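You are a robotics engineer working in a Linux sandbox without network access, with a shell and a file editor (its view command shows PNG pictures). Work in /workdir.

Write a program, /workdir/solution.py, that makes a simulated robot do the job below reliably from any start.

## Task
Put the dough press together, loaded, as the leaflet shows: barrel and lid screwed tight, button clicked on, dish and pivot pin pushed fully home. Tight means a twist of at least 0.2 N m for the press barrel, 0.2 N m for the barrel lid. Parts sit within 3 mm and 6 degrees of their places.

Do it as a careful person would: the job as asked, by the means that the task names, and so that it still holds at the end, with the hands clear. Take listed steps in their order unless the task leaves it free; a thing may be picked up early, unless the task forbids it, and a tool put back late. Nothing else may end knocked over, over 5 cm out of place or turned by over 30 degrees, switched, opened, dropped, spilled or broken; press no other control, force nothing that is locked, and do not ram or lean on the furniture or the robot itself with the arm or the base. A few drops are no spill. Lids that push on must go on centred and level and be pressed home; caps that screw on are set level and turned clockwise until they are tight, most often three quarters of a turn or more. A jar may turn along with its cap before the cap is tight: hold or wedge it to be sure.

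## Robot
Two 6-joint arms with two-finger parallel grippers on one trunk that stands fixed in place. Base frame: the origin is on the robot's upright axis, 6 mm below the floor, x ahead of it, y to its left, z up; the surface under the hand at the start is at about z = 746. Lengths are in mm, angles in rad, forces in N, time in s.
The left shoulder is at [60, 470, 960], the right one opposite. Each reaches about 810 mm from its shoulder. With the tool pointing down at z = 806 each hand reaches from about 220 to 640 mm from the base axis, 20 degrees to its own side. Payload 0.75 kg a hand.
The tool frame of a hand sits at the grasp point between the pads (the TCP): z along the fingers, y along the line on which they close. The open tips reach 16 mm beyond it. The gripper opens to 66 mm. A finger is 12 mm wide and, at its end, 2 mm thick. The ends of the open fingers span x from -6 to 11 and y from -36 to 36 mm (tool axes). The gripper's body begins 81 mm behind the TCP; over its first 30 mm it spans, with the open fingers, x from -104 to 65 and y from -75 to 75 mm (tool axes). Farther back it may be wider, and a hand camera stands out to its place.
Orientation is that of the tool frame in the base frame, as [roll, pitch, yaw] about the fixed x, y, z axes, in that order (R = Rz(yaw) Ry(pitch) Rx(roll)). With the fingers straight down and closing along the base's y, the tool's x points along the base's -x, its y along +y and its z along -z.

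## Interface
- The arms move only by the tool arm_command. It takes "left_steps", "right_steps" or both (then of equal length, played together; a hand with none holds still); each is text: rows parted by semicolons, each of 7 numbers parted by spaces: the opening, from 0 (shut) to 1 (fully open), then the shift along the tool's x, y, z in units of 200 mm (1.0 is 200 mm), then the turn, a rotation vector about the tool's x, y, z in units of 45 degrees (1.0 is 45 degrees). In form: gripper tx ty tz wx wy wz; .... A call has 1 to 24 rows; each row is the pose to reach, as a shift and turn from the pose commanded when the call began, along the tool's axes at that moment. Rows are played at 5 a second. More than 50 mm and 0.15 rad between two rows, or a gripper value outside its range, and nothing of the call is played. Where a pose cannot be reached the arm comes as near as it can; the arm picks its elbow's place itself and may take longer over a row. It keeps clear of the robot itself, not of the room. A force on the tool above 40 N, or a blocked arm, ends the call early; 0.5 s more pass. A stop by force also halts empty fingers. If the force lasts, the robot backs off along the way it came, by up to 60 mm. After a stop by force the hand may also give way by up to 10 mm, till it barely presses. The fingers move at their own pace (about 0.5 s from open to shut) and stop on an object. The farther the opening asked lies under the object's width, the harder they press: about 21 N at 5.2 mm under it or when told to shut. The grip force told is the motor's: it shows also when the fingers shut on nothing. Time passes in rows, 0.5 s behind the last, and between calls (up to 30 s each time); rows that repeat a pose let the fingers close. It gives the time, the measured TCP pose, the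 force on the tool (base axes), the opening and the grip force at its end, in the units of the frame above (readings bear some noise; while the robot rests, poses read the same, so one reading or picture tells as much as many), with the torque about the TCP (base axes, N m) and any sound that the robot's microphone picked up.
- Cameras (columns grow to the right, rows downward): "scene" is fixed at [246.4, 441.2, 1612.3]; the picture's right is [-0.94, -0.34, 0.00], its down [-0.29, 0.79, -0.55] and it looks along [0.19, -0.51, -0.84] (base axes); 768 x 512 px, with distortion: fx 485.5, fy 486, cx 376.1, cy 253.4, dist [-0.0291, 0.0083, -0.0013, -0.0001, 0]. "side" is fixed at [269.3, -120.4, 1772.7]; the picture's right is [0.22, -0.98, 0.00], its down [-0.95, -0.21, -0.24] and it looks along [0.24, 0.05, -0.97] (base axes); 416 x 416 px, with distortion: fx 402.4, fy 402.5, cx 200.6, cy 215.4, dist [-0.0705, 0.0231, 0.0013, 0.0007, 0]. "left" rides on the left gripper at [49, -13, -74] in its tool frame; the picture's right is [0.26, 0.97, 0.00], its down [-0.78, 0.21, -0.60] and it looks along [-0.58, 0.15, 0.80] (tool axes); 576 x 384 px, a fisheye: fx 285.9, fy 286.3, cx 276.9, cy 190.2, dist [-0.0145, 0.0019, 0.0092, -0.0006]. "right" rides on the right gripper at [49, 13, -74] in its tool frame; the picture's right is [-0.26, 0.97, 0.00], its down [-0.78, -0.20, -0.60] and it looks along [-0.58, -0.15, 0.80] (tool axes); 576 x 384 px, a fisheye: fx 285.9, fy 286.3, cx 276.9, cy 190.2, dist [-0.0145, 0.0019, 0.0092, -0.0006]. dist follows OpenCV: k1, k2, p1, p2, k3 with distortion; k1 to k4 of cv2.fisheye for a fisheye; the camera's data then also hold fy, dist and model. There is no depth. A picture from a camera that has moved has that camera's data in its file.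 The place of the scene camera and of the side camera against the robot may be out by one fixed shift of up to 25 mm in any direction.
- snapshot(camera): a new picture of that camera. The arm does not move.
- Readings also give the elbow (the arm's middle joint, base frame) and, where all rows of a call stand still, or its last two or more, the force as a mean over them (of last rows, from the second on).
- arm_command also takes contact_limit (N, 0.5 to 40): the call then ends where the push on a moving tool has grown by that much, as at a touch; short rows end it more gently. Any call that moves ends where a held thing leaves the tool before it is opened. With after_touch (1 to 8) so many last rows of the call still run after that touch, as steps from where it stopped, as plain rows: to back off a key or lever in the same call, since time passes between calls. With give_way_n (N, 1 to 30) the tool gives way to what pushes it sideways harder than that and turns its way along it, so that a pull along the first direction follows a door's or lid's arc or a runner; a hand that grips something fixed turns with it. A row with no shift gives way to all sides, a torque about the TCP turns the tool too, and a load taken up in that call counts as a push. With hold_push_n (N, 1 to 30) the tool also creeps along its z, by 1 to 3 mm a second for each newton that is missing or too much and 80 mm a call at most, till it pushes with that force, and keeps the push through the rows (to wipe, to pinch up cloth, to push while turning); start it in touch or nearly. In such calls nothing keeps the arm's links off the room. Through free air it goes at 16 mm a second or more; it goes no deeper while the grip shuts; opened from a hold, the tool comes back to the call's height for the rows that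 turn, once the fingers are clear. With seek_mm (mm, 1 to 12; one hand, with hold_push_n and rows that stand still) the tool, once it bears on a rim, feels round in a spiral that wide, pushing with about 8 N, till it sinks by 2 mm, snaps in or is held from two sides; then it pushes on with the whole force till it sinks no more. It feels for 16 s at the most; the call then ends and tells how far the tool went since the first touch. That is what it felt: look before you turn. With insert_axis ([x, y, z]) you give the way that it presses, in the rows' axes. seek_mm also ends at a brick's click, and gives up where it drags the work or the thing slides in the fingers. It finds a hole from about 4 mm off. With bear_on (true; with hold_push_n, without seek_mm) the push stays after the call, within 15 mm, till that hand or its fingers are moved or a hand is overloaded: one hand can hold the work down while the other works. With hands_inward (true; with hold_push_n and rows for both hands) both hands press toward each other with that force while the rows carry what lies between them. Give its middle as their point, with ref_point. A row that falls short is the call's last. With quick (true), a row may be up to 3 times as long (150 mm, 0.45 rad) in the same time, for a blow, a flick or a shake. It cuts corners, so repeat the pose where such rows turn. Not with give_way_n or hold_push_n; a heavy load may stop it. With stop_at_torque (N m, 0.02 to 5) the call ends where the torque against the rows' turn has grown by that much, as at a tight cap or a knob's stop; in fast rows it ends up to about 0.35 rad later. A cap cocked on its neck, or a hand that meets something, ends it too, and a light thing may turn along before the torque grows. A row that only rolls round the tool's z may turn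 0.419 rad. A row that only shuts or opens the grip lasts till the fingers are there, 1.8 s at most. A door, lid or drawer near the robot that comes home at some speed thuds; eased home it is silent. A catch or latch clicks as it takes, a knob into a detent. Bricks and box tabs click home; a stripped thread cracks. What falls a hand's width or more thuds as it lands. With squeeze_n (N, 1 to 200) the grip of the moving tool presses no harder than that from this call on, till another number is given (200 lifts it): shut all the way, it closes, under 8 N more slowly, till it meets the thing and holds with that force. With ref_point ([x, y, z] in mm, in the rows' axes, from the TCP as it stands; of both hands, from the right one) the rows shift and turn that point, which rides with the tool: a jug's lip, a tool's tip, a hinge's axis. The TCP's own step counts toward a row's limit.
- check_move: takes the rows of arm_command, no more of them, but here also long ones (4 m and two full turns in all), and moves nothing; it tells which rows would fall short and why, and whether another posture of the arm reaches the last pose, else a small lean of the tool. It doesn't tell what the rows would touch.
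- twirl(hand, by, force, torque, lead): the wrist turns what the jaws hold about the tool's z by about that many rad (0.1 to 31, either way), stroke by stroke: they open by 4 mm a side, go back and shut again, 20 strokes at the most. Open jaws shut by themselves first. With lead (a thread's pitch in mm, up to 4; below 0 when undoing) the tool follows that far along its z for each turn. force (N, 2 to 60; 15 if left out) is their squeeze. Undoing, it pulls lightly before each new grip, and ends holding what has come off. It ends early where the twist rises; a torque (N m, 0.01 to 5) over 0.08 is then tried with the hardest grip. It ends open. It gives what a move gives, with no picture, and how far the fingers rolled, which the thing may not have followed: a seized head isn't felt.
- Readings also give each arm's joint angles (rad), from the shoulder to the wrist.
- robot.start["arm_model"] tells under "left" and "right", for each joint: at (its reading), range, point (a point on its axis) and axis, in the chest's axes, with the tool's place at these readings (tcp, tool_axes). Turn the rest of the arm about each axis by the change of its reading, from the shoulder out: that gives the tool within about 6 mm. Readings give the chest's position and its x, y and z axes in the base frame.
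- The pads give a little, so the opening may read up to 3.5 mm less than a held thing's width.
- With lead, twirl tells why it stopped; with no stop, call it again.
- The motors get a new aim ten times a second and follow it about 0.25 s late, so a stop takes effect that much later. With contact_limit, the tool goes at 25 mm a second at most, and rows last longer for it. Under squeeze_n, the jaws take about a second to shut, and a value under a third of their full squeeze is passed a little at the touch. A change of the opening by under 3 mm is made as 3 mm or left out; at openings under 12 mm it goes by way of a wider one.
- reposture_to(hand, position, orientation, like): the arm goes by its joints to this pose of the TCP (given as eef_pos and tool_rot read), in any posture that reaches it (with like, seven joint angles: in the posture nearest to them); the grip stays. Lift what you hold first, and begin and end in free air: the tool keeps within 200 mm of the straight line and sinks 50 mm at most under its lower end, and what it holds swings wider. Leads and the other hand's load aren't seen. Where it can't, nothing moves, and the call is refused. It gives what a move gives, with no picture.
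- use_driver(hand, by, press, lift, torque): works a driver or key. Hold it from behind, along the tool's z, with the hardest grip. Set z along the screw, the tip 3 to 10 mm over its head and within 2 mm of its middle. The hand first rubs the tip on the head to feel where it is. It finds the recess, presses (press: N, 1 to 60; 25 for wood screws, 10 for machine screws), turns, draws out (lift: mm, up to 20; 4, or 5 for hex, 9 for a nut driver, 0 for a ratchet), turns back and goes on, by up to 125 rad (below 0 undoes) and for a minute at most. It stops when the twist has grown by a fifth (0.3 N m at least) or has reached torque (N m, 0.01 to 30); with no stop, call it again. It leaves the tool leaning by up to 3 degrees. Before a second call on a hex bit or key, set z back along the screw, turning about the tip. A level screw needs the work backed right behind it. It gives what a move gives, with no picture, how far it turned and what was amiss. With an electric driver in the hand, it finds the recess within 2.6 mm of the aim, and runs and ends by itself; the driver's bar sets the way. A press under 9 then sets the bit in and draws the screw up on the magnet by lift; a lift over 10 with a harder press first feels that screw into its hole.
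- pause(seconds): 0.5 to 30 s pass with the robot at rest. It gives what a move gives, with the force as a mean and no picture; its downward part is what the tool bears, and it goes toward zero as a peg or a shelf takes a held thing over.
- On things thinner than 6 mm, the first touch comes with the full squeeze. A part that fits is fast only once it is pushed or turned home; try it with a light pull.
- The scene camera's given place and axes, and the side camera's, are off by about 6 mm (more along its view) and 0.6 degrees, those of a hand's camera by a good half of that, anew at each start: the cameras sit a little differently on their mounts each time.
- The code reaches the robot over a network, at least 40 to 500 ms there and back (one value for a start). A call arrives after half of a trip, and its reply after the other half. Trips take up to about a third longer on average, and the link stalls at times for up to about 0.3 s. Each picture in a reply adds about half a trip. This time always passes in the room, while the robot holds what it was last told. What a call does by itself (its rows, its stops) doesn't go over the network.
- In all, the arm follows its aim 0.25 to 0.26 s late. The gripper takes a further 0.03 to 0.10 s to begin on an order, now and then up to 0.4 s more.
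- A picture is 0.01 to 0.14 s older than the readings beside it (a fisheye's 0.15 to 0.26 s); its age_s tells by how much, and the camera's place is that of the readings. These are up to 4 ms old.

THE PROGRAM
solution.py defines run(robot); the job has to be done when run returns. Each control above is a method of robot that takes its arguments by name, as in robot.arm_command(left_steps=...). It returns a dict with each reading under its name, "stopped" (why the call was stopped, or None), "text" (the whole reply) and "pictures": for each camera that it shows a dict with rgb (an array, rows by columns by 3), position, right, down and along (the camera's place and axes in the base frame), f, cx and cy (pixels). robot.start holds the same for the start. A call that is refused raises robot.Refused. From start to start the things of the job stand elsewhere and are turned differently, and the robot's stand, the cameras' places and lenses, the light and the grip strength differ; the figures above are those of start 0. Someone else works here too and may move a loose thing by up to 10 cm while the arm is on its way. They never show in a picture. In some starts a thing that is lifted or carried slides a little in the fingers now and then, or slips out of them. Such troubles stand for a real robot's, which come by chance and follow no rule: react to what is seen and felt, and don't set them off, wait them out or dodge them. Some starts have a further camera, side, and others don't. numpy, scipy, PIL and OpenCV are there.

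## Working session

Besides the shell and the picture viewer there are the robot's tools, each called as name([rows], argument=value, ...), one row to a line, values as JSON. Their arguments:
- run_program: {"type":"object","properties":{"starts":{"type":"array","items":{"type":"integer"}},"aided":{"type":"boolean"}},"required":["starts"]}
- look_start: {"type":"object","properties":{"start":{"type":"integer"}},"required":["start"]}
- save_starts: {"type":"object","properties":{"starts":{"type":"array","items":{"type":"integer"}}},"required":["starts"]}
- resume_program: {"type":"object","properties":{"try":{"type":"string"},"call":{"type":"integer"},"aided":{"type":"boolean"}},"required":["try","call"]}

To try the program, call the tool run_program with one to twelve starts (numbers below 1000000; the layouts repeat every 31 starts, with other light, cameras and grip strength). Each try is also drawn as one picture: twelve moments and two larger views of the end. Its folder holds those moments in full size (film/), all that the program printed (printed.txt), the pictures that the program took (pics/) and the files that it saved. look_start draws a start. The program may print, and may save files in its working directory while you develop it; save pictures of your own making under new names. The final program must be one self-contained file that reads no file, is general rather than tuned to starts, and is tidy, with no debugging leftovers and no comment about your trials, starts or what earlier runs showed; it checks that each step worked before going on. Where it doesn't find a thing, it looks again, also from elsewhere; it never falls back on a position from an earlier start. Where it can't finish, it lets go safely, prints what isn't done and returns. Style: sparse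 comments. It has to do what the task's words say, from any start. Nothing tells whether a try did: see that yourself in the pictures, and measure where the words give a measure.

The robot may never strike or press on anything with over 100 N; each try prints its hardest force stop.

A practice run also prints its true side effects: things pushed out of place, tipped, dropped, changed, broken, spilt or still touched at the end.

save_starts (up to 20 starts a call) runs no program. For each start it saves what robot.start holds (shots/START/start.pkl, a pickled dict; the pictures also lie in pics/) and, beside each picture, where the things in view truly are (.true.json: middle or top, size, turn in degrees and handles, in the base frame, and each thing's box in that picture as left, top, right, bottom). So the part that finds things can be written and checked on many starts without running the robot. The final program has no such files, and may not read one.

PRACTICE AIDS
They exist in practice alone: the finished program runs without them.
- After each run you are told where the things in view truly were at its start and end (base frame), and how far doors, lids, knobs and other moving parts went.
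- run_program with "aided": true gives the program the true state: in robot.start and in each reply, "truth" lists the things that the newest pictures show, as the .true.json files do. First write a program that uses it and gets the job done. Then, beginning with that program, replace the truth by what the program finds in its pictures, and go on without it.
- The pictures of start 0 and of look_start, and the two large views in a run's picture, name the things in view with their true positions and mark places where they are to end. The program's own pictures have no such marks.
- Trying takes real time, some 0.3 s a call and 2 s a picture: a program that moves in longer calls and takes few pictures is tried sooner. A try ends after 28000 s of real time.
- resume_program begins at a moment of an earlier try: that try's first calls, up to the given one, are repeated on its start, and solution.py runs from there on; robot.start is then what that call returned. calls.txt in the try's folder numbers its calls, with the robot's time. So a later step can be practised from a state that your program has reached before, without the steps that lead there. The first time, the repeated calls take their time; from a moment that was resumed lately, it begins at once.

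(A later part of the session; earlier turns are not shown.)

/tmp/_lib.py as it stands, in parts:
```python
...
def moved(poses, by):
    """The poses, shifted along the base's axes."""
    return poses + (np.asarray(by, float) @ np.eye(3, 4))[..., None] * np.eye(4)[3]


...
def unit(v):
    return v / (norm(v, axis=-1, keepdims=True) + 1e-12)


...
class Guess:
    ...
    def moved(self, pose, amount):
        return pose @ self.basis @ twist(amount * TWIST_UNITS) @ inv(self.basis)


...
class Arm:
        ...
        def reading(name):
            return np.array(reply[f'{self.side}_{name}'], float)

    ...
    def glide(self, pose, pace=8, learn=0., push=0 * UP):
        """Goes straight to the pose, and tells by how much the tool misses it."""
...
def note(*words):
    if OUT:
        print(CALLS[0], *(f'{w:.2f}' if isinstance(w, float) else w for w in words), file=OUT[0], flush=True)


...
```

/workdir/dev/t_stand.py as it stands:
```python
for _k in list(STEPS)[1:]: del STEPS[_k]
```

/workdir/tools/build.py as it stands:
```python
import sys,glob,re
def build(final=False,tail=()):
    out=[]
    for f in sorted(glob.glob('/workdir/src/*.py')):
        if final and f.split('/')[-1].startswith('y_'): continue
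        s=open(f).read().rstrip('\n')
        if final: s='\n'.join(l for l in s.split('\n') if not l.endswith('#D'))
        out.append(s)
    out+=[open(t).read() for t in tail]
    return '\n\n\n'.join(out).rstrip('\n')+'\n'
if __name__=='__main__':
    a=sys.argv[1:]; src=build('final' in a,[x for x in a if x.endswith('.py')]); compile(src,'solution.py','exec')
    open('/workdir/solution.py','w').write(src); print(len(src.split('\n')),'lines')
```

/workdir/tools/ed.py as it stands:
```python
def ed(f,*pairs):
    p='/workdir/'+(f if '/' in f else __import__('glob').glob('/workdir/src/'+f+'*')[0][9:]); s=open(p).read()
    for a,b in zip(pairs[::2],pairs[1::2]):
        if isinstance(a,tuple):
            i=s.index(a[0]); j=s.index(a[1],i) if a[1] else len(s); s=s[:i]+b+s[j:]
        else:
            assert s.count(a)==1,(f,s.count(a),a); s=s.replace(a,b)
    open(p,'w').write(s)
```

run_program(starts=[121,28,67,71,119,129], aided=true)

```text
start 121: the program ran to its end; ended at 522 s after 264 calls; force stops 1, the hardest at 40 N; side effects: none; picture: runs/068_start121/film.png
truly, at the start (base frame, mm): dough press stand middle [315.0, 261.0, 845.0], turned -13.0 degrees; catch dish middle [292.0, 403.0, 750.0], turned 76.0 degrees; noodle die middle [568.0, 102.0, 749.0], turned -113.0 degrees; dough roll middle [459.0, 458.0, 767.0], turned -88.0 degrees; plunger middle [288.0, 103.0, 770.0], turned -86.0 degrees; press lever middle [435.0, 52.0, 753.0], turned -58.0 degrees; pivot pin middle [326.0, -24.0, 756.0], turned -90.0 degrees; press barrel middle [559.0, 343.0, 770.0], turned -134.0 degrees; barrel lid middle [327.0, -107.0, 751.0], turned -7.0 degrees; thrust button middle [510.0, -84.0, 750.0], turned 83.0 degrees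; pin cradle middle [323.0, -25.0, 750.0], turned -89.0 degrees; blue tiffin tin middle [532.0, -307.0, 763.0], turned -1.0 degrees; dough saucer middle [459.0, 458.0, 748.0], turned -88.0 degrees; pink tray middle [333.0, -399.0, 757.0], turned -91.0 degrees
truly, at the end (base frame, mm): dough press stand middle [414.0, 87.0, 845.0], turned -66.0 degrees; catch dish middle [292.0, 403.0, 750.0], turned 76.0 degrees; noodle die middle [575.0, 60.0, 749.0], turned -135.0 degrees; dough roll middle [459.0, 458.0, 767.0], turned -88.0 degrees; plunger middle [246.0, 135.0, 770.0], turned -74.0 degrees; press lever middle [606.0, 162.0, 753.0], turned -60.0 degrees; pivot pin middle [326.0, -24.0, 756.0], turned -90.0 degrees; press barrel middle [559.0, 343.0, 770.0], turned -134.0 degrees; barrel lid middle [327.0, -107.0, 751.0], turned -7.0 degrees; thrust button middle [510.0, -84.0, 750.0], turned 83.0 degrees; pink tray middle [333.0, -399.0, 757.0], turned -91.0 degrees; dough saucer middle [459.0, 458.0, 748.0], turned -88.0 degrees; tiffin lid middle [530.0, -467.0, 756.0], turned -91.0 degrees; blue tiffin tin middle [532.0, -307.0, 763.0], turned -1.0 degrees; folded teal t-shirt middle [444.0, 690.0, 771.0]; folded grey t-shirt middle [439.0, 684.0, 751.0]

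start 28: the program ran to its end; ended at 454 s after 229 calls; force stops 1, the hardest at 40 N; side effects: none; picture: runs/068_start28/film.png
truly, at the start (base frame, mm): dough press stand middle [315.0, 261.0, 845.0], turned -13.0 degrees; catch dish middle [292.0, 403.0, 750.0], turned 76.0 degrees; noodle die middle [568.0, 102.0, 749.0], turned -113.0 degrees; dough roll middle [459.0, 458.0, 767.0], turned -88.0 degrees; plunger middle [288.0, 103.0, 770.0], turned -86.0 degrees; press lever middle [435.0, 52.0, 753.0], turned -58.0 degrees; pivot pin middle [326.0, -24.0, 756.0], turned -90.0 degrees; press barrel middle [559.0, 343.0, 770.0], turned -134.0 degrees; barrel lid middle [327.0, -107.0, 751.0], turned -7.0 degrees; thrust button middle [510.0, -84.0, 750.0], turned 83.0 degrees; pin cradle middle [323.0, -25.0, 750.0], turned -89.0 degrees; dough saucer middle [459.0, 458.0, 748.0], turned -88.0 degrees
truly, at the end (base frame, mm): dough press stand middle [433.0, 105.0, 845.0], turned -70.0 degrees; catch dish middle [292.0, 421.0, 750.0], turned 89.0 degrees; noodle die middle [568.0, 102.0, 749.0], turned -113.0 degrees; dough roll middle [459.0, 458.0, 767.0], turned -88.0 degrees; plunger middle [240.0, 166.0, 770.0], turned -80.0 degrees; press lever middle [589.0, 177.0, 753.0], turned -60.0 degrees; pivot pin middle [326.0, -24.0, 756.0], turned -90.0 degrees; press barrel middle [559.0, 343.0, 770.0], turned -134.0 degrees; barrel lid middle [327.0, -107.0, 751.0], turned -7.0 degrees; thrust button middle [510.0, -84.0, 750.0], turned 83.0 degrees; pink tray middle [333.0, -399.0, 757.0], turned -91.0 degrees; dough saucer middle [459.0, 458.0, 748.0], turned -88.0 degrees; tiffin lid middle [530.0, -467.0,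 756.0], turned -91.0 degrees; blue tiffin tin middle [532.0, -307.0, 763.0], turned -1.0 degrees; folded teal t-shirt middle [444.0, 690.0, 771.0]; folded grey t-shirt middle [439.0, 684.0, 751.0]

start 67: the program ran to its end; ended at 286 s after 144 calls; force stops 0; side effects: none; picture: runs/068_start67/film.png
truly, at the start (base frame, mm): dough press stand middle [428.0, 53.0, 847.0], turned 85.0 degrees; catch dish middle [521.0, 240.0, 752.0], turned 94.0 degrees; noodle die middle [342.0, 374.0, 751.0], turned -101.0 degrees; dough roll middle [462.0, 366.0, 769.0], turned -96.0 degrees; plunger middle [297.0, 159.0, 772.0], turned -87.0 degrees; press lever middle [552.0, -161.0, 755.0], turned -99.0 degrees; pivot pin middle [457.0, -166.0, 758.0], turned -126.0 degrees; press barrel middle [377.0, 245.0, 772.0], turned -93.0 degrees; barrel lid middle [273.0, -168.0, 753.0], turned 11.0 degrees; thrust button middle [275.0, 43.0, 752.0], turned 93.0 degrees; pin cradle middle [454.0, -166.0, 752.0], turned -125.0 degrees; dough saucer middle [462.0, 366.0, 750.0], turned -96.0 degrees; leaflet middle [744.0, 47.0, 876.0], turned -98.0 degrees; blue tiffin tin middle [514.0, -404.0, 765.0], turned -5.0 degrees; pink tray middle [309.0, -481.0, 759.0], turned -95.0 degrees; folded teal t-shirt middle [502.0, 596.0, 773.0]
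truly, at the end (base frame, mm): dough press stand middle [429.0, 42.0, 847.0], turned -37.0 degrees; catch dish middle [521.0, 240.0, 752.0], turned 94.0 degrees; noodle die middle [342.0, 374.0, 751.0], turned -101.0 degrees; dough roll middle [462.0, 366.0, 769.0], turned -96.0 degrees; plunger middle [297.0, 159.0, 772.0], turned -87.0 degrees; press lever middle [552.0, -161.0, 755.0], turned -99.0 degrees; pivot pin middle [457.0, -166.0, 758.0], turned -126.0 degrees; press barrel middle [362.0, 298.0, 773.0], turned -90.0 degrees; barrel lid middle [273.0, -168.0, 753.0], turned 11.0 degrees; thrust button middle [260.0, -2.0, 752.0], turned 123.0 degrees; pink tray middle [309.0, -481.0, 759.0], turned -95.0 degrees; dough saucer middle [462.0, 366.0, 750.0], turned -96.0 degrees; blue tiffin tin middle [514.0, -404.0, 765.0], turned -5.0 degrees; tiffin lid middle [500.0, -563.0, 758.0], turned -95.0 degrees; folded teal t-shirt middle [502.0, 596.0, 773.0]; folded grey t-shirt middle [496.0, 591.0, 753.0]

start 71: the program ran to its end; ended at 244 s after 118 calls; force stops 0; side effects: none; picture: runs/068_start71/film.png
truly, at the start (base frame, mm): dough press stand middle [381.0, 22.0, 851.0], turned 172.0 degrees; catch dish middle [409.0, 331.0, 757.0], turned -169.0 degrees; noodle die middle [599.0, 169.0, 755.0], turned 66.0 degrees; dough roll middle [591.0, 318.0, 773.0], turned -84.0 degrees; plunger middle [356.0, 188.0, 777.0], turned -16.0 degrees; press lever middle [595.0, -128.0, 759.0], turned -120.0 degrees; pivot pin middle [478.0, -204.0, 762.0], turned -111.0 degrees; press barrel middle [633.0, 43.0, 777.0], turned 106.0 degrees; barrel lid middle [328.0, -188.0, 758.0], turned -174.0 degrees; thrust button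 middle [439.0, 185.0, 756.0], turned -92.0 degrees; pin cradle middle [475.0, -204.0, 756.0], turned -110.0 degrees; dough saucer middle [591.0, 318.0, 755.0], turned -84.0 degrees
truly, at the end (base frame, mm): dough press stand middle [360.0, -46.0, 851.0], turned -101.0 degrees; catch dish middle [409.0, 331.0, 757.0], turned -169.0 degrees; noodle die middle [599.0, 169.0, 755.0], turned 66.0 degrees; dough roll middle [591.0, 318.0, 773.0], turned -84.0 degrees; plunger middle [352.0, 229.0, 777.0], turned -16.0 degrees; press lever middle [595.0, -128.0, 759.0], turned -120.0 degrees; pivot pin middle [478.0, -204.0, 762.0], turned -112.0 degrees; press barrel middle [633.0, 43.0, 777.0], turned 106.0 degrees; barrel lid middle [328.0, -188.0, 758.0], turned -174.0 degrees; thrust button middle [439.0, 185.0, 756.0], turned -92.0 degrees; pink tray middle [408.0, -512.0, 763.0], turned -89.0 degrees; folded teal t-shirt middle [484.0, 580.0, 778.0]; folded grey t-shirt middle [478.0, 574.0, 758.0]; blue tiffin tin middle [604.0, -413.0, 769.0], turned 1.0 degrees; pin cradle middle [475.0, -204.0, 756.0], turned -110.0 degrees; dough saucer middle [591.0, 318.0, 755.0], turned -84.0 degrees

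start 119: the program ran to its end; ended at 435 s after 229 calls; force stops 0; side effects: none; picture: runs/068_start119/film.png
truly, at the start (base frame, mm): dough press stand middle [512.0, 53.0, 851.0], turned 156.0 degrees; catch dish middle [356.0, 345.0, 757.0], turned 25.0 degrees; noodle die middle [329.0, 93.0, 756.0], turned -178.0 degrees; dough roll middle [479.0, 257.0, 773.0], turned -93.0 degrees; plunger middle [320.0, -271.0, 777.0], turned 105.0 degrees; press lever middle [561.0, -183.0, 760.0], turned -109.0 degrees; pivot pin middle [443.0, -124.0, 762.0], turned -126.0 degrees; press barrel middle [286.0, 229.0, 777.0], turned 15.0 degrees; barrel lid middle [273.0, -185.0, 758.0], turned -110.0 degrees; thrust button middle [310.0, -18.0, 757.0], turned 130.0 degrees; dough saucer middle [479.0, 257.0, 755.0], turned -93.0 degrees; pin cradle middle [440.0, -123.0, 756.0], turned -125.0 degrees
truly, at the end (base frame, mm): dough press stand middle [375.0, 24.0, 851.0], turned -116.0 degrees; catch dish middle [356.0, 345.0, 757.0], turned 25.0 degrees; noodle die middle [386.0, 236.0, 756.0], turned -166.0 degrees; dough roll middle [479.0, 257.0, 773.0], turned -93.0 degrees; plunger middle [320.0, -271.0, 777.0], turned 105.0 degrees; press lever middle [561.0, -183.0, 760.0], turned -109.0 degrees; pivot pin middle [443.0, -124.0, 762.0], turned -126.0 degrees; press barrel middle [258.0, 298.0, 777.0], turned 0.0 degrees; barrel lid middle [273.0, -185.0, 758.0], turned -110.0 degrees; thrust button middle [261.0, -103.0, 757.0], turned 130.0 degrees; folded teal t-shirt middle [469.0, 552.0, 778.0]; pink tray middle [323.0, -533.0, 763.0], turned -92.0 degrees; folded grey t-shirt middle [463.0, 546.0, 758.0]; blue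 tiffin tin middle [525.0, -447.0, 769.0], turned -2.0 degrees; dough saucer middle [479.0, 257.0, 755.0], turned -93.0 degrees; tiffin lid middle [518.0, -607.0, 762.0], turned -92.0 degrees

start 129: the program ran to its end; ended at 282 s after 145 calls; force stops 0; side effects: none; picture: runs/068_start129/film.png
truly, at the start (base frame, mm): dough press stand middle [428.0, 53.0, 847.0], turned 84.0 degrees; catch dish middle [521.0, 240.0, 752.0], turned 94.0 degrees; noodle die middle [342.0, 374.0, 751.0], turned -101.0 degrees; dough roll middle [462.0, 365.0, 769.0], turned -96.0 degrees; plunger middle [297.0, 159.0, 772.0], turned -87.0 degrees; press lever middle [552.0, -161.0, 755.0], turned -99.0 degrees; pivot pin middle [456.0, -167.0, 758.0], turned -126.0 degrees; press barrel middle [378.0, 245.0, 772.0], turned -93.0 degrees; barrel lid middle [273.0, -168.0, 753.0], turned 11.0 degrees; thrust button middle [275.0, 43.0, 752.0], turned 93.0 degrees; pin cradle middle [454.0, -166.0, 752.0], turned -125.0 degrees; dough saucer middle [462.0, 365.0, 750.0], turned -96.0 degrees; blue tiffin tin middle [514.0, -404.0, 765.0], turned -5.0 degrees
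truly, at the end (base frame, mm): dough press stand middle [429.0, 41.0, 847.0], turned -36.0 degrees; catch dish middle [521.0, 240.0, 752.0], turned 94.0 degrees; noodle die middle [342.0, 374.0, 751.0], turned -101.0 degrees; dough roll middle [462.0, 365.0, 769.0], turned -96.0 degrees; plunger middle [297.0, 159.0, 772.0], turned -87.0 degrees; press lever middle [552.0, -161.0, 755.0], turned -99.0 degrees; pivot pin middle [456.0, -167.0, 758.0], turned -126.0 degrees; press barrel middle [364.0, 294.0, 773.0], turned -90.0 degrees; barrel lid middle [273.0, -168.0, 753.0], turned 11.0 degrees; thrust button middle [261.0, -2.0, 752.0], turned 122.0 degrees; pink tray middle [308.0, -481.0, 759.0], turned -95.0 degrees; dough saucer middle [462.0, 365.0, 750.0], turned -96.0 degrees; blue tiffin tin middle [514.0, -404.0, 765.0], turned -5.0 degrees; tiffin lid middle [500.0, -564.0, 758.0], turned -95.0 degrees; folded teal t-shirt middle [502.0, 596.0, 773.0]; folded grey t-shirt middle [496.0, 590.0, 753.0]
```

```bash
cd /workdir; cat > dev/strokes.sh <<'E'
grep -B1 "PLAN\| hand \|pushed\|STOP\|EXPECTED" runs/$1/out.txt | grep -v "^--\|pushed\|fit\|calib\|LOCATE" | sed -E 's/\] \[[^]]*\] F/] F/; s/\] \[[^]]*\] w.*/]/' | cut -c1-130
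E
for r in 068_start121 068_start28; do sh dev/strokes.sh $r | head -42; echo; done
```

```text
52 PLAN 7.00 134 ('shove', 457, 189, -67, 'lever', 'die') ('shove', 402, 145, -32, 'lever', 'plunger') ('shove', 386, 126, -50, 'l
80 glide left [578.93  61.53 809.23] miss [-1.82  3.59 -4.02] F [-0.3 -0.1 -5.1]
80 hand left [ 0.21  0.12 -0.97]
85 TRUE stand [342.2  240.93 742.  ] -13.00 tilt 0
86 STOP stopped in row 6 (left hand): the force on the tool passed its limit at 40 N (the readings are from after the stop); the c
128 PLAN 4.55 22 ('shove', 338, 198, -54, 'plunger') ('shove', 380, 132, -89, 'plunger')
142 glide left [252.81  40.28 856.32] miss [0.67 0.89 3.07] F [ 0.5 -1.1 -5.1]
142 hand left [-0.15 -0.38 -0.91]
148 glide left [475.73 251.64 766.23] miss [4.51 2.82 1.16] F [-2.8  8.2  2.8]
149 glide left [467.11 215.76 765.44] miss [4.37 2.98 2.37] F [0.7 7.3 2.3]
150 glide left [457.52 190.4  764.38] miss [3.9  1.2  1.79] F [-2.2  7.1  3. ]
151 glide left [445.45 168.03 764.29] miss [ 2.53  0.7  -0.29] F [6.4 3.4 4.6]
154 glide left [449.39 171.28 809.  ] miss [-0.54  0.11  1.44] F [ 1.6 -1.7 -5.3]
154 EXPECTED [337.89 198.11] -54.39
157 PLAN 4.21 18 ('tow', 381, 202, -65) ('tow', 410, 105, -64)
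157 hand left [ 0.41 -0.   -0.91]
163 glide left [354.28 202.49 807.3 ] miss [-2.47 -0.06 -1.84] F [-10.6   4.1   2.3]
164 glide left [370.76 202.53 808.38] miss [-1.38  0.98 -1.7 ] F [-10.6   3.9   0.4]
165 glide left [387.2  201.93 808.72] miss [-1.81  0.33 -0.8 ] F [-10.6   4.7   2.7]
168 glide left [381.29 202.16 852.91] miss [-1.46 -0.16 -1.54] F [ 0.2  0.2 -5.6]
168 EXPECTED [380.79 201.98] -65.28
170 PLAN 2.27 2 ('tow', 410, 105, -64)
170 hand left [-0.25 -0.32 -0.91]
177 glide left [386.74 178.21 807.62] miss [1.99 1.44 4.91] F [-10.9  12.9   8.6]
178 glide left [392.98 156.26 804.68] miss [4.76 3.37 8.55] F [-7.4 14.  11.5]
179 glide left [395.8  140.7  801.32] miss [ 7.37  2.2  11.57] F [-6.1 14.9 14. ]
180 glide left [400.82 119.72 798.17] miss [ 9.75  2.84 13.93] F [-7.  17.3 17.3]
181 glide left [406.37  96.84 795.51] miss [11.63  2.22 15.6 ] F [-5.8 16.3 17.2]
184 glide left [416.38 102.81 856.12] miss [-0.37  1.31 -0.79] F [ 0.6  0.3 -5.2]
184 EXPECTED [410. 105.] -63.72
187 PLAN 0.00 1
193 grip left 0 10.50 31.20 
194 STOP stopped in row 6 (left hand): the held thing left the tool; the commanded pose is now the measured one
234 PLAN 0.00 1

55 PLAN 7.62 107 ('shove', 409, 218, -67, 'lever', 'dish') ('tow', 409, 173, -64, 'lever') ('tow', 409, 128, -59, 'lever', 'plunge
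83 glide left [340.22 420.67 811.56] miss [-0.65  0.29 -0.57] F [-1.   0.  -6.4]
83 hand left [-0.14 -0.2  -0.97]
89 glide left [279.84 335.02 765.18] miss [ 1.84 -1.12  0.79] F [-13.4   2.8   7.2]
90 glide left [317.06 337.64 764.89] miss [ 1.56 -0.82  1.6 ] F [-14.8   4.5   9.2]
91 glide left [345.38 334.36 764.32] miss [2.43 0.27 3.28] F [-15.7   5.8  10.7]
92 glide left [372.57 326.31 763.13] miss [2.94 2.66 5.59] F [-13.7   8.   19.2]
92 TRUE stand [376.31 247.87 742.  ] -47.00 tilt 0
93 STOP stopped in row 6 (left hand): the force on the tool passed its limit at 40 N (the readings are from after the stop); the c
137 PLAN 3.86 48 ('shove', 438, 173, -88) ('tow', 438, 128, -89)
137 hand left [-0.09 -0.23 -0.97]
143 glide left [418.27 304.73 765.8 ] miss [4.09 4.25 2.32] F [-9.9  9.8  6.9]
144 glide left [445.76 279.5  764.34] miss [5.96 6.54 3.01] F [-8.3 11.8  6.7]
145 glide left [463.05 256.64 763.33] miss [7.55 7.04 3.77] F [-6.2 11.6  5. ]
146 glide left [477.57 232.39 762.47] miss [7.76 7.15 4.01] F [-3.9 10.6  5.2]
149 glide left [483.31 243.03 811.49] miss [-1.28  0.16 -1.37] F [-0.6  0.3 -4.2]
149 EXPECTED [438.17 173.4 ] -87.92
152 PLAN 1.87 2 ('shove', 433, 133, -67)
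152 hand left [-0.05 -0.24 -0.97]
158 glide left [364.01 212.38 766.4 ] miss [-1.98  1.38 -0.39] F [-4.4  9.7  4.3]
159 glide left [357.78 186.26 766.69] miss [-2.11  2.4  -0.22] F [-5.1 10.   5.9]
160 glide left [355.3  167.99 766.7 ] miss [-2.03  1.05  0.04] F [-7.7 11.3  4.6]
163 glide left [353.61 172.19 812.11] miss [ 0.14 -0.5   0.3 ] F [ 0.6 -1.1 -5. ]
163 EXPECTED [433.3  132.55] -67.39
165 PLAN 0.00 1
173   held plunger score 0.82 0.59 n 82 moved [0.05 0.02 0.37] [-0.38  0.13 -0.  ]
174 STOP stopped in row 6 (left hand): the held thing left the tool; the commanded pose is now the measured one
213 PLAN 0.00 1
```

```bash
cd /workdir && python3 - <<'E'
import sys; sys.path.insert(0,'tools')
from ed import ed
ed('l_', ('''        for i in np.linspace(1, len(tools) - 1''','''            note('pushed\''''), '''        for last, tool in zip(tools[1:], tools[2:]):
            miss = arm.glide(moved(tool, lead), 6, push=6 * unit((tool - last)[:3, 3])) + lead
            lead = np.clip(lead - .3 * np.r_[miss[:2], min(miss[2], 5 - arm.force[2])], -15, 15)  # bearing down would brake it
''')
ed('e_', '''        self.force, self.moment = reading('contact_force'), reading('moment')  #D
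''','''        self.force = reading('contact_force')
        self.moment = reading('moment')  #D
''')
E
python3 tools/build.py dev/t_run.py dev/t_stand.py && S=1 python3 dev/plan_all.py 9
```

```text
2401 lines
9 ok 6+0s sim 122 [368 -24 -98] S S .
```

run_program(starts=[121,28,123,124], aided=true)

```text
start 121: the program ran to its end; ended at 454 s after 234 calls; force stops 0; side effects: none; picture: runs/069_start121/film.png
truly, at the start (base frame, mm): dough press stand middle [315.0, 261.0, 845.0], turned -13.0 degrees; catch dish middle [292.0, 403.0, 750.0], turned 76.0 degrees; noodle die middle [568.0, 102.0, 749.0], turned -113.0 degrees; dough roll middle [459.0, 458.0, 767.0], turned -88.0 degrees; plunger middle [288.0, 103.0, 770.0], turned -86.0 degrees; press lever middle [435.0, 52.0, 753.0], turned -58.0 degrees; pivot pin middle [326.0, -24.0, 756.0], turned -90.0 degrees; press barrel middle [559.0, 343.0, 770.0], turned -134.0 degrees; barrel lid middle [327.0, -107.0, 751.0], turned -7.0 degrees; thrust button middle [510.0, -84.0, 750.0], turned 83.0 degrees; pin cradle middle [323.0, -25.0, 750.0], turned -89.0 degrees; blue tiffin tin middle [532.0, -307.0, 763.0], turned -1.0 degrees; dough saucer middle [459.0, 458.0, 748.0], turned -88.0 degrees; pink tray middle [333.0, -399.0, 757.0], turned -91.0 degrees
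truly, at the end (base frame, mm): dough press stand middle [418.0, 106.0, 845.0], turned -71.0 degrees; catch dish middle [292.0, 421.0, 750.0], turned 90.0 degrees; noodle die middle [568.0, 102.0, 749.0], turned -113.0 degrees; dough roll middle [459.0, 458.0, 767.0], turned -88.0 degrees; plunger middle [248.0, 207.0, 770.0], turned -77.0 degrees; press lever middle [590.0, 178.0, 753.0], turned -60.0 degrees; pivot pin middle [326.0, -24.0, 756.0], turned -92.0 degrees; press barrel middle [559.0, 343.0, 770.0], turned -134.0 degrees; barrel lid middle [327.0, -107.0, 751.0], turned -7.0 degrees; thrust button middle [510.0, -84.0, 750.0], turned 83.0 degrees; pink tray middle [333.0, -399.0, 757.0], turned -91.0 degrees; dough saucer middle [459.0, 458.0, 748.0], turned -88.0 degrees; tiffin lid middle [530.0, -467.0, 756.0], turned -91.0 degrees; blue tiffin tin middle [532.0, -307.0, 763.0], turned -1.0 degrees; folded teal t-shirt middle [444.0, 690.0, 771.0]; folded grey t-shirt middle [439.0, 684.0, 751.0]

start 28: the program ran to its end; ended at 334 s after 176 calls; force stops 0; side effects: none; picture: runs/069_start28/film.png
truly, at the start (base frame, mm): dough press stand middle [315.0, 261.0, 845.0], turned -13.0 degrees; catch dish middle [292.0, 403.0, 750.0], turned 76.0 degrees; noodle die middle [568.0, 102.0, 749.0], turned -113.0 degrees; dough roll middle [459.0, 458.0, 767.0], turned -88.0 degrees; plunger middle [288.0, 103.0, 770.0], turned -86.0 degrees; press lever middle [435.0, 52.0, 753.0], turned -58.0 degrees; pivot pin middle [326.0, -24.0, 756.0], turned -90.0 degrees; press barrel middle [559.0, 343.0, 770.0], turned -134.0 degrees; barrel lid middle [327.0, -107.0, 751.0], turned -7.0 degrees; thrust button middle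 [510.0, -84.0, 750.0], turned 83.0 degrees; pin cradle middle [323.0, -25.0, 750.0], turned -89.0 degrees; dough saucer middle [459.0, 458.0, 748.0], turned -88.0 degrees
truly, at the end (base frame, mm): dough press stand middle [427.0, 99.0, 845.0], turned -63.0 degrees; catch dish middle [291.0, 419.0, 750.0], turned 89.0 degrees; noodle die middle [568.0, 102.0, 749.0], turned -113.0 degrees; dough roll middle [459.0, 458.0, 767.0], turned -88.0 degrees; plunger middle [217.0, 54.0, 770.0], turned -87.0 degrees; press lever middle [589.0, 176.0, 753.0], turned -60.0 degrees; pivot pin middle [326.0, -24.0, 756.0], turned -90.0 degrees; press barrel middle [559.0, 343.0, 770.0], turned -134.0 degrees; barrel lid middle [327.0, -107.0, 751.0], turned -7.0 degrees; thrust button middle [510.0, -84.0, 750.0], turned 83.0 degrees; pink tray middle [333.0, -399.0, 757.0], turned -91.0 degrees; dough saucer middle [459.0, 458.0, 748.0], turned -88.0 degrees; tiffin lid middle [530.0, -467.0, 756.0], turned -91.0 degrees; blue tiffin tin middle [532.0, -307.0, 763.0], turned -1.0 degrees; folded teal t-shirt middle [444.0, 690.0, 771.0]; folded grey t-shirt middle [439.0, 684.0, 751.0]

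start 123: the program ran to its end; ended at 245 s after 138 calls; force stops 0; side effects: none; picture: runs/069_start123/film.png
truly, at the start (base frame, mm): dough press stand middle [556.0, 106.0, 848.0], turned -158.0 degrees; catch dish middle [372.0, 16.0, 753.0], turned 47.0 degrees; noodle die middle [304.0, 224.0, 752.0], turned 149.0 degrees; dough roll middle [559.0, 272.0, 770.0], turned -103.0 degrees; plunger middle [334.0, -227.0, 773.0], turned -13.0 degrees; press lever middle [630.0, -173.0, 756.0], turned -107.0 degrees; pivot pin middle [513.0, -132.0, 759.0], turned -110.0 degrees; press barrel middle [353.0, 355.0, 773.0], turned -123.0 degrees; barrel lid middle [393.0, -124.0, 754.0], turned -74.0 degrees; thrust button middle [480.0, -207.0, 753.0], turned 161.0 degrees; pin cradle middle [510.0, -132.0, 753.0], turned -108.0 degrees
truly, at the end (base frame, mm): dough press stand middle [387.0, 28.0, 848.0], turned -79.0 degrees; catch dish middle [338.0, 164.0, 753.0], turned 119.0 degrees; noodle die middle [304.0, 224.0, 752.0], turned 149.0 degrees; dough roll middle [559.0, 272.0, 770.0], turned -103.0 degrees; plunger middle [334.0, -227.0, 773.0], turned -13.0 degrees; press lever middle [630.0, -173.0, 756.0], turned -107.0 degrees; pivot pin middle [513.0, -132.0, 759.0], turned -110.0 degrees; press barrel middle [353.0, 355.0, 773.0], turned -123.0 degrees; barrel lid middle [393.0, -124.0, 754.0], turned -74.0 degrees; thrust button middle [480.0, -207.0, 753.0], turned 161.0 degrees; pink tray middle [430.0, -531.0, 760.0], turned -87.0 degrees; folded teal t-shirt middle [471.0, 563.0, 774.0]; folded grey t-shirt middle [466.0, 556.0, 754.0]; dough saucer middle [559.0, 272.0, 751.0], turned -103.0 degrees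; blue tiffin tin middle [623.0, -426.0, 766.0], turned 3.0 degrees; tiffin lid middle [631.0, -586.0, 759.0], turned -87.0 degrees

start 124: the program ran to its end; ended at 334 s after 178 calls; force stops 0; side effects: none; picture: runs/069_start124/film.png
truly, at the start (base frame, mm): dough press stand middle [558.0, -52.0, 849.0], turned -101.0 degrees; catch dish middle [458.0, 271.0, 755.0], turned -40.0 degrees; noodle die middle [495.0, 123.0, 753.0], turned 66.0 degrees; dough roll middle [599.0, 165.0, 771.0], turned -88.0 degrees; plunger middle [412.0, -390.0, 775.0], turned 133.0 degrees; press lever middle [608.0, -270.0, 757.0], turned -75.0 degrees; pivot pin middle [510.0, -209.0, 760.0], turned -115.0 degrees; press barrel middle [376.0, -3.0, 775.0], turned 116.0 degrees; barrel lid middle [410.0, -109.0, 756.0], turned 169.0 degrees; thrust button middle [627.0, 77.0, 754.0], turned 143.0 degrees; pin cradle middle [508.0, -210.0, 754.0], turned -114.0 degrees; dough saucer middle [599.0, 165.0, 753.0], turned -88.0 degrees
truly, at the end (base frame, mm): dough press stand middle [409.0, 25.0, 849.0], turned -88.0 degrees; catch dish middle [458.0, 271.0, 755.0], turned -40.0 degrees; noodle die middle [489.0, 175.0, 753.0], turned 75.0 degrees; dough roll middle [599.0, 165.0, 771.0], turned -88.0 degrees; plunger middle [412.0, -390.0, 775.0], turned 133.0 degrees; press lever middle [608.0, -270.0, 757.0], turned -75.0 degrees; pivot pin middle [510.0, -209.0, 760.0], turned -115.0 degrees; press barrel middle [385.0, 164.0, 775.0], turned 90.0 degrees; barrel lid middle [383.0, -167.0, 756.0], turned 168.0 degrees; thrust button middle [627.0, 77.0, 754.0], turned 143.0 degrees; folded teal t-shirt middle [549.0, 467.0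, 776.0]; folded grey t-shirt middle [543.0, 461.0, 756.0]; pink tray middle [430.0, -621.0, 761.0], turned -91.0 degrees; blue tiffin tin middle [630.0, -530.0, 767.0], turned -1.0 degrees; pin cradle middle [508.0, -210.0, 754.0], turned -114.0 degrees; dough saucer middle [599.0, 165.0, 753.0], turned -88.0 degrees
```

```bash
cd /workdir; grep -h TROUBLE runs/069*/out.txt | cut -c1-160; for r in 069_start121 069_start123; do sh dev/strokes.sh $r | head -48; echo; done; grep -h -A1 EXPECTED runs/069*/out.txt | grep -v "^--" | paste - - | cut -c1-110
```

```text
120 TROUBLE Stopped('the left arm stopped: stopped in row 6 (left hand): the held thing left the tool; the commanded pose is now the measured one') place_stand>
55 PLAN 7.63 105 ('shove', 408, 218, -67, 'lever', 'dish') ('tow', 408, 173, -64, 'lever') ('tow', 408, 128, -59, 'lever', 'plunge
83 glide left [339.34 421.23 809.8 ] miss [ 1.5  -1.27  0.73] F [ 1.7  0.1 -6.7]
83 hand left [-0.14 -0.2  -0.97]
89 glide left [260.55 330.91 765.21] miss [ 0.59  0.27 -0.55] F [-12.4   3.6   7.7]
90 glide left [269.75 332.93 766.09] miss [-0.38 -0.27 -0.84] F [-13.4   1.4   7.8]
91 glide left [279.38 334.67 767.01] miss [ 1.6   0.12 -0.81] F [-12.7   2.    5.9]
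92 glide left [288.44 335.82 767.35] miss [ 3.66 -0.82 -0.81] F [-10.3   3.9   6.8]
93 glide left [297.06 336.79 767.96] miss [ 0.92 -0.34 -0.61] F [-12.4   2.9   6.1]
94 glide left [306.82 337.09 768.36] miss [1.55 0.34 0.64] F [-12.3   3.2   5.3]
95 glide left [316.35 336.72 768.51] miss [1.49 0.68 0.51] F [-14.7   5.   10.5]
96 glide left [325.89 335.83 770.23] miss [ 2.62  1.33 -1.08] F [-11.9   5.    4.1]
97 glide left [335.06 334.36 770.02] miss [ 2.58  0.96 -1.15] F [-12.3   6.3   6.7]
98 glide left [344.3  332.66 770.59] miss [ 3.3   1.62 -1.79] F [-11.4   6.    4. ]
99 glide left [353.3  330.34 770.34] miss [ 2.4   1.77 -1.22] F [-11.7   6.6   4.3]
100 glide left [362.58 327.62 770.19] miss [ 3.32  2.04 -0.82] F [-11.1   6.9   1.8]
101 glide left [371.46 324.45 769.28] miss [ 3.62  2.37 -0.79] F [-11.4   7.    3.5]
102 glide left [380.18 320.82 768.88] miss [ 3.1   2.53 -0.66] F [-11.4   9.    5.8]
103 glide left [388.97 316.8  769.16] miss [3.42 2.88 0.11] F [-10.6   7.3   4. ]
104 glide left [397.48 312.32 768.9 ] miss [ 3.81  3.41 -0.4 ] F [-10.6   8.3   2.9]
105 glide left [405.7  307.37 768.31] miss [ 4.16  3.08 -0.18] F [-10.5   9.1   4.2]
106 glide left [413.65 302.21 768.11] miss [ 3.21  4.36 -0.04] F [-10.4   8.8   4.1]
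107 glide left [421.71 296.33 767.87] miss [ 4.02  4.06 -0.17] F [-9.7  8.8  4.1]
108 glide left [429.23 290.31 767.62] miss [4.4  3.69 0.02] F [-10.2   8.9   4.7]
111 glide left [430.44 296.42 812.64] miss [-0.14 -0.97  0.27] F [-0.4  0.2 -5. ]
111 EXPECTED [408.14 218.26] -67.38
113 PLAN 4.19 56 ('shove', 364, 166, -29, 'plunger') ('shove', 430, 125, -64)
119 grip left 0 10.50 31.40 
120 STOP stopped in row 6 (left hand): the held thing left the tool; the commanded pose is now the measured one
162 PLAN 4.61 46 ('tow', 390, 105, -45, 'plunger') ('shove', 420, 125, -63)
177 glide left [255.21 202.91 833.86] miss [-0.74 -0.26  1.96] F [-0.6  0.7 -5.8]
177 hand left [ 0.22 -0.34 -0.91]
183 glide left [410.3  202.5  806.21] miss [ 2.77 -0.47  5.12] F [-3.5 12.   6.3]
184 glide left [407.67 194.97 806.61] miss [5.34 1.61 5.16] F [-3.4 11.3  8. ]
185 glide left [404.52 186.77 807.52] miss [ 5.92 -0.09  5.36] F [-2.7 11.5  2.7]
186 glide left [401.6  179.24 806.84] miss [ 5.5  -0.42  5.97] F [-0.7 11.2  4.6]
187 glide left [399.14 171.77 806.73] miss [ 5.69 -0.65  4.5 ] F [-2.5 12.1  4.8]
188 glide left [396.83 164.31 806.68] miss [ 5.62 -0.48  4.42] F [1.1 9.9 4.2]
189 glide left [394.69 156.73 806.45] miss [4.84 0.23 4.53] F [-1.  11.7  3.5]
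190 glide left [392.89 148.91 806.01] miss [5.12 0.61 4.22] F [-2.4 13.   4.4]
191 glide left [391.   141.02 805.85] miss [5.03 1.85 4.91] F [-1.9 12.9  4.7]
192 glide left [389.17 132.83 805.77] miss [4.15 1.15 3.94] F [-4.7 14.7  5.2]
193 glide left [387.61 125.   805.84] miss [4.67 0.57 4.75] F [-2.3 12.8  4.4]
194 glide left [385.82 117.39 805.67] miss [4.24 0.98 4.32] F [-4.4 12.6  3.3]
195 glide left [384.16 109.64 805.17] miss [3.84 0.23 4.59] F [-1.5 12.7  4.2]
196 glide left [382.32 101.05 804.94] miss [4.36 0.01 4.02] F [-3.  12.6  4.6]
199 glide left [387.91 105.15 854.31] miss [-0.01 -0.04  0.2 ] F [ 0.6 -0.3 -4.8]
199 EXPECTED [390. 105.] -45.28
201 PLAN 1.87 6 ('shove', 418, 129, -69)

54 PLAN 5.77 7 ('shove', 494, 54, -102, 'dish') ('tow', 390, 45, -76, 'dish')
68 glide left [308.11 146.87 810.32] miss [-0.82  0.16 -0.27] F [-0.5  1.6 -5.6]
68 hand left [ 0.14 -0.38 -0.91]
74 glide left [605.48 197.11 766.83] miss [1.8  3.7  2.98] F [19.1 -3.  -2.9]
75 glide left [595.54 196.38 765.95] miss [3.59 5.49 5.41] F [19.4 -3.1 -1.6]
76 glide left [585.22 194.99 764.61] miss [4.87 7.14 6.79] F [17.9 -1.3 -0.6]
77 glide left [574.81 193.05 763.26] miss [6.93 8.66 7.  ] F [17.4 -0.1  0.4]
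78 glide left [564.12 190.63 762.26] miss [7.09 8.43 7.93] F [16.8  0.7  0.2]
79 glide left [553.84 188.26 761.28] miss [6.44 8.53 8.56] F [16.6  0.5  0.5]
80 glide left [544.13 185.71 760.42] miss [6.55 5.84 9.19] F [ 8.4  3.8 -0.7]
81 glide left [534.63 183.72 759.63] miss [6.59 6.17 9.66] F [15.4  1.   1.5]
82 glide left [525.36 181.11 758.95] miss [ 7.31  6.03 10.42] F [14.5  1.1  1.3]
83 glide left [516.1  178.07 758.25] miss [ 7.84  5.79 10.45] F [15.   2.3  1.9]
84 glide left [506.96 174.64 757.77] miss [ 8.05  5.39 10.7 ] F [12.3  3.2  3.1]
85 glide left [498.07 170.87 757.36] miss [ 7.39  5.03 10.76] F [12.5  4.1  2.7]
86 glide left [489.7  166.73 757.07] miss [ 6.95  4.05 10.82] F [11.2  4.1  3.3]
87 glide left [481.7  162.42 756.85] miss [ 7.02  3.96 10.4 ] F [10.3  3.9  4.8]
88 glide left [473.89 157.6  756.84] miss [ 4.81  2.55 10.28] F [9.5 3.7 2.1]
89 glide left [466.99 152.72 756.88] miss [4.19 2.23 9.4 ] F [9.3 3.9 1.6]
90 glide left [460.35 147.38 757.18] miss [3.73 1.93 8.58] F [8.5 4.8 3.9]
91 glide left [453.93 141.62 757.65] miss [2.41 0.49 7.96] F [7.1 2.1 0. ]
92 glide left [448.04 135.8  758.17] miss [3.37 1.85 6.91] F [8.7 3.  1.5]
93 glide left [441.94 129.04 758.87] miss [0.74 0.86 5.71] F [ 7.6  0.9 -1.4]
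96 glide left [445.52 132.82 809.33] miss [-0.44  1.33 -0.29] F [-0.6  0.4 -5.1]
96 EXPECTED [494.02  54.37] -101.75
98 PLAN 2.37 2 ('tow', 390, 45, -79)
98 hand left [-0.14 -0.38 -0.91]
104 glide left [477.46  50.16 808.97] miss [ 0.15 -0.62  4.47] F [ 18.8 -10.4  -0.9]
105 glide left [469.97  50.32 807.61] miss [2.68 0.1  6.6 ] F [ 20.3 -10.   -0.1]
106 glide left [461.73  50.21 806.07] miss [4.43 0.98 8.9 ] F [18.9 -9.4  1.1]
107 glide left [453.21  49.86 804.88] miss [ 6.09  1.4  10.66] F [19.5 -8.7  0.9]
108 glide left [444.51  49.49 803.64] miss [ 6.12  2.11 12.37] F [16.5 -6.4  2.6]
109 glide left [436.18  49.   802.9 ] miss [ 7.28  1.97 13.07] F [17.1 -4.7  3.5]
110 glide left [427.77  48.69 802.44] miss [ 8.22  2.14 13.7 ] F [17.2 -5.3  4.4]
111 glide left [419.37  48.42 802.24] miss [ 8.24  1.78 14.06] F [16.  -4.2  3.3]
112 glide left [411.25  48.33 801.72] miss [ 8.6   1.43 14.67] F [15.7 -3.8  5.1]
113 glide left [403.22  48.37 801.73] miss [ 8.54  0.86 14.91] F [15.4 -3.6  4.2]
114 glide left [395.38  48.55 801.48] miss [ 8.    0.23 15.14] F [17.3 -5.8  3.7]
115 glide left [387.83  48.87 801.07] miss [ 8.28 -0.5  15.32] F [16.4 -6.   4.6]
116 glide left [380.22  49.3  800.94] miss [10.89 -0.91 15.44] F [17.3 -6.8  4.1]
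117 glide left [370.33  49.71 800.65] miss [ 9.99 -0.61 15.61] F [15.6 -4.3  4.4]
120 glide left [384.42  49.24 861.36] miss [-0.32  0.45 -0.79] F [-0.2 -0.3 -4.9]
120 EXPECTED [390.  45.] -78.62
122 PLAN 0.00 1

111 EXPECTED [408.14 218.26] -67.38	111 TRUE stand [410.02 213.51 742.  ] -65.00 tilt 0
199 EXPECTED [390. 105.] -45.28	199 TRUE stand [380.09 112.81 742.  ] -52.00 tilt 0
216 EXPECTED [417.61 128.95] -69.07	216 TRUE stand [415.4 128.9 742. ] -71.00 tilt 0
96 EXPECTED [494.02  54.37] -101.75	96 TRUE stand [490.01  42.25 745.  ] -106.00 tilt 0
120 EXPECTED [390.  45.] -78.62	120 TRUE stand [387.61  51.04 745.  ] -79.00 tilt 0
118 EXPECTED [526.05  -6.38] -135.76	118 TRUE stand [527.87  -3.31 746.  ] -137.00 tilt 0
136 EXPECTED [500.66 -22.03] -118.60	136 TRUE stand [495.58 -27.01 746.  ] -120.00 tilt 0
160 EXPECTED [410.  45.] -93.37	160 TRUE stand [413.21  47.66 746.  ] -88.00 tilt 0
111 EXPECTED [409.23 218.45] -67.38	111 TRUE stand [408.63 212.41 742.  ] -64.00 tilt 0
135 EXPECTED [364.4  165.17] -28.32	135 TRUE stand [358.75 162.28 742.  ] -29.00 tilt 0
158 EXPECTED [433.4  122.57] -62.86	158 TRUE stand [421.24 121.32 742.  ] -63.00 tilt 0
```

```bash
cd /workdir && python3 - <<'E'
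import sys; sys.path.insert(0,'tools')
from ed import ed
ed('l_', '''            lead = np.clip(lead - .3 * np.r_[miss[:2], min(miss[2], 5 - arm.force[2])], -15, 15)  # bearing down would brake it
''','''            high = min(miss[2], 5 - arm.force[2])  # bearing down would brake the stand
            lead = np.clip(lead - .3 * np.r_[miss[:2], high], -15, [15, 15, 4])
''')
E
for s in 118 122; do awk '/===== the pin/,0' runs/067_start$s/out.txt | grep -v "travel\|held" | tail -n 38 | head -n 24 | cut -c1-150; echo; done; cat dev/pins.py
```

```text
661 feed 6.45 [-0.42  0.17  0.36] [0. 0. 0.]
661 TRUE pin [ 71.5 -10.3 194. ] yaw 0 tilt 90 [182. 206.]
662 glide right [472.57  56.1  946.81] miss [-0.35  0.52  0.76] [-0.16 -0.1  -0.25] F [-12.  -16.8  -0.4] [ 0.01 -0.16 -0.12] w 18.40 
662 feed 1.63 [-0.28  0.12  0.68] [0. 0. 0.]
662 TRUE pin [ 71.3  -4.9 194. ] yaw 0 tilt 90 [182. 206.]
663 glide right [474.27  60.21 946.81] miss [ 0.21 -0.66  1.26] [-0.24 -0.26  0.08] F [-13.5 -18.7   0. ] [ 0.11 -0.06  0.04] w 18.40 
663 feed -1.95 [ 0.41 -0.17  1.16] [0. 0. 0.]
663 TRUE pin [ 71.   -5.7 194. ] yaw -2 tilt 90 [183. 206.]
664   fit ['stand'] score 0.87 n 153 moved [ 0.67  0.88 -0.36] [-0.02 -0.03  0.31]
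664   fit ['stand'] score 0.87 n 156 moved [ 0.75  1.   -0.38] [ 0.04 -0.08  0.37]
664 DEPTH pin 1.23 0.87
666 grip right 37.50 37.30 0.10 
667 glide right [467.31  40.37 967.77] miss [-0.17 -1.02 -1.18] [-0.25  0.29 -0.39] F [ 9.2 10.4  0.2] [-0.08  0.04  0.  ] w 37.30 
667 TRUE pin [ 71.3  -6.6 193. ] yaw -2 tilt 90 [181. 205.]
670   fit ['stand'] score 0.87 n 188 moved [ 0.23  1.71 -0.7 ] [ 0.02 -0.15  1.22]
670   fit ['pin'] score 0.96 n 25 moved [-0.63 -0.63 -0.34] [ 0.59 -0.23 -1.58]
670 SEEN pin [-0.36 -0.81 -0.34] [ 0.63 -0.   -1.58] 0.96
670 TRUE pin [ 71.3  -6.6 193. ] yaw -2 tilt 90 [181. 205.]
670 TRUE stand [414.79 116.73 743.  ] -21.00 tilt 0
671 CHECKPOINT push_pin_home 1290.60 cpu 72.33
671 ===== the last look at the dish
674   fit ['stand'] score 0.88 n 397 moved [-0.44 -0.28  1.08] [-0.    0.35  0.37]
674   fit ['dish'] score 0.77 n 144 moved [-0.42 -0.4   0.48] [ 0.25 -0.08 -0.11]
674 SEEN dish [-0.25 -0.57  0.47] [ 0.26  0.01 -0.11] 0.77

538 feed 5.30 [ 0.02  0.04 -0.02] [0. 0. 0.]
538 TRUE pin [ 71.6 -10.8 193. ] yaw 0 tilt 90 [182. 204.]
539 glide right [296.65  24.21 940.55] miss [-1.3   1.13  0.47] [0.18 0.44 0.02] F [-0.9 14.9  0.7] [-0.21  0.13 -0.04] w 18.40 
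539 feed 2.54 [0.2  0.43 0.13] [0. 0. 0.]
539 TRUE pin [ 71.2  -7.7 193. ] yaw 0 tilt 90 [182. 204.]
540 glide right [299.14  23.04 940.55] miss [-2.8   1.8   0.46] [0.32 0.36 0.05] F [ 0.2 16.4  0.6] [-0.18  0.04 -0.13] w 18.40 
540 feed 1.43 [0.21 0.45 0.14] [0. 0. 0.]
540 TRUE pin [ 71.2  -7.7 193. ] yaw 0 tilt 90 [182. 204.]
541   fit ['stand'] score 0.86 n 357 moved [-0.34 -1.07 -0.13] [-0.09 -0.03 -0.38]
541   fit ['stand'] score 0.86 n 356 moved [-0.32 -1.09 -0.12] [-0.1  -0.03 -0.41]
541 DEPTH pin 1.02 0.86
543 grip right 37.50 37.40 0.10 
544 glide right [278.14  33.46 961.01] miss [-0.99  0.52 -0.67] [0.32 0.01 0.03] F [ 1.  -0.1 -4.8] [ 0.22 -0.04  0.  ] w 37.40 
544 TRUE pin [ 72.1  -7.2 193. ] yaw 0 tilt 90 [182. 204.]
547   fit ['stand'] score 0.87 n 325 moved [-1.03  1.06  0.46] [-0.14  0.11 -0.24]
547   fit ['pin'] score 0.92 n 32 moved [-0.89  0.28 -0.1 ] [ 0.32  0.68 -0.16]
547 SEEN pin [ 0.13 -0.93 -0.1 ] [-0.75  0.   -0.16] 0.92
547 TRUE pin [ 72.1  -7.2 193. ] yaw 0 tilt 90 [182. 204.]
547 TRUE stand [348.04  83.28 738.  ] -115.00 tilt 0
548 CHECKPOINT push_pin_home 1001.80 cpu 89.56
548 ===== the last look at the dish
550   fit ['stand'] score 0.82 n 333 moved [-1.23 -0.93  0.2 ] [ 0.12  0.24 -0.27]
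550   fit ['dish'] score 0.96 n 138 moved [-0.6  -0.24  0.72] [-0.07 -0.03 -0.01]
550 SEEN dish [ 0.47 -0.45  0.72] [ 0.06 -0.05 -0.01] 0.96

import sys,re; sys.path.insert(0,'/workdir/tools')
from L import *
b=Bench(FakeRobot(0)); A={'left':b.left,'right':b.right}
for d in sorted(sum((glob.glob('/workdir/runs/'+g) for g in sys.argv[1].split(',')),[])):
    run=d.split('/')[-1]; T={}; rows=[]; S0=None
    for l in log(run):
        if l[0]=='snap': T.update(l[9]); continue
        if l[0]!='move': continue
        _,side,before,orders,q,r=l; a=A[side]; T.update({t['name']:t for t in r.get('truth',[])})
        if 'pivot pin' not in T or 'dough press stand' not in T: continue
        S=true_poses(T)[STAND]; p=place(inv(S),T['pivot pin']['centre'])
        if abs(p[0]-72)<5 and abs(p[2]-194)<5 and p[1]>-42.5 and 15<r[side+'_gripper_width']<20:
            if S0 is None: S0=S; print(run,side,'yaw',round(deg(heading(S))),'at',S[:2,3].round(),'bearing of way',round(deg(wrap(heading(S)+np.pi/2-q[0]))),'lever',place(inv(S),T['press lever']['centre']).round(1),T['press lever']['tilt'])
            lag=(a.links(orders[-1]-a.lag(q,np.sign(orders[-1]-q)))[-1]-a.links(q)[-1])[:3,3]@S[:3,1]
            rows.append('%.0f/%.0f/%.0f/%.0f'%(p[1],lag,-np.array(r[side+'_contact_force'])@S[:3,1],(place(S,(72,0,0))-place(S0,(72,0,0)))@S[:3,1]))
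        elif rows and len(sys.argv)<3: break
    print('   ',' '.join(rows[:int(os.environ.get('N',22))]))
```

```bash
cd /workdir && python3 tools/build.py dev/t_run.py && python3 dev/plan_all.py 9
```

```text
2398 lines
9 ok 6+15s sim 730 [368 -24 -98] S S . dis(l-0 0.1) die(l-22 0.3) <bar bar(l45 0.8) ~bar bar(l-135 0.8) dou(l-12 0.2) plu(l-12 0.2) lid(r-12 0.2) but(l-22 0.2) lev(r15 0.5) pin(r-12 0.3)
```

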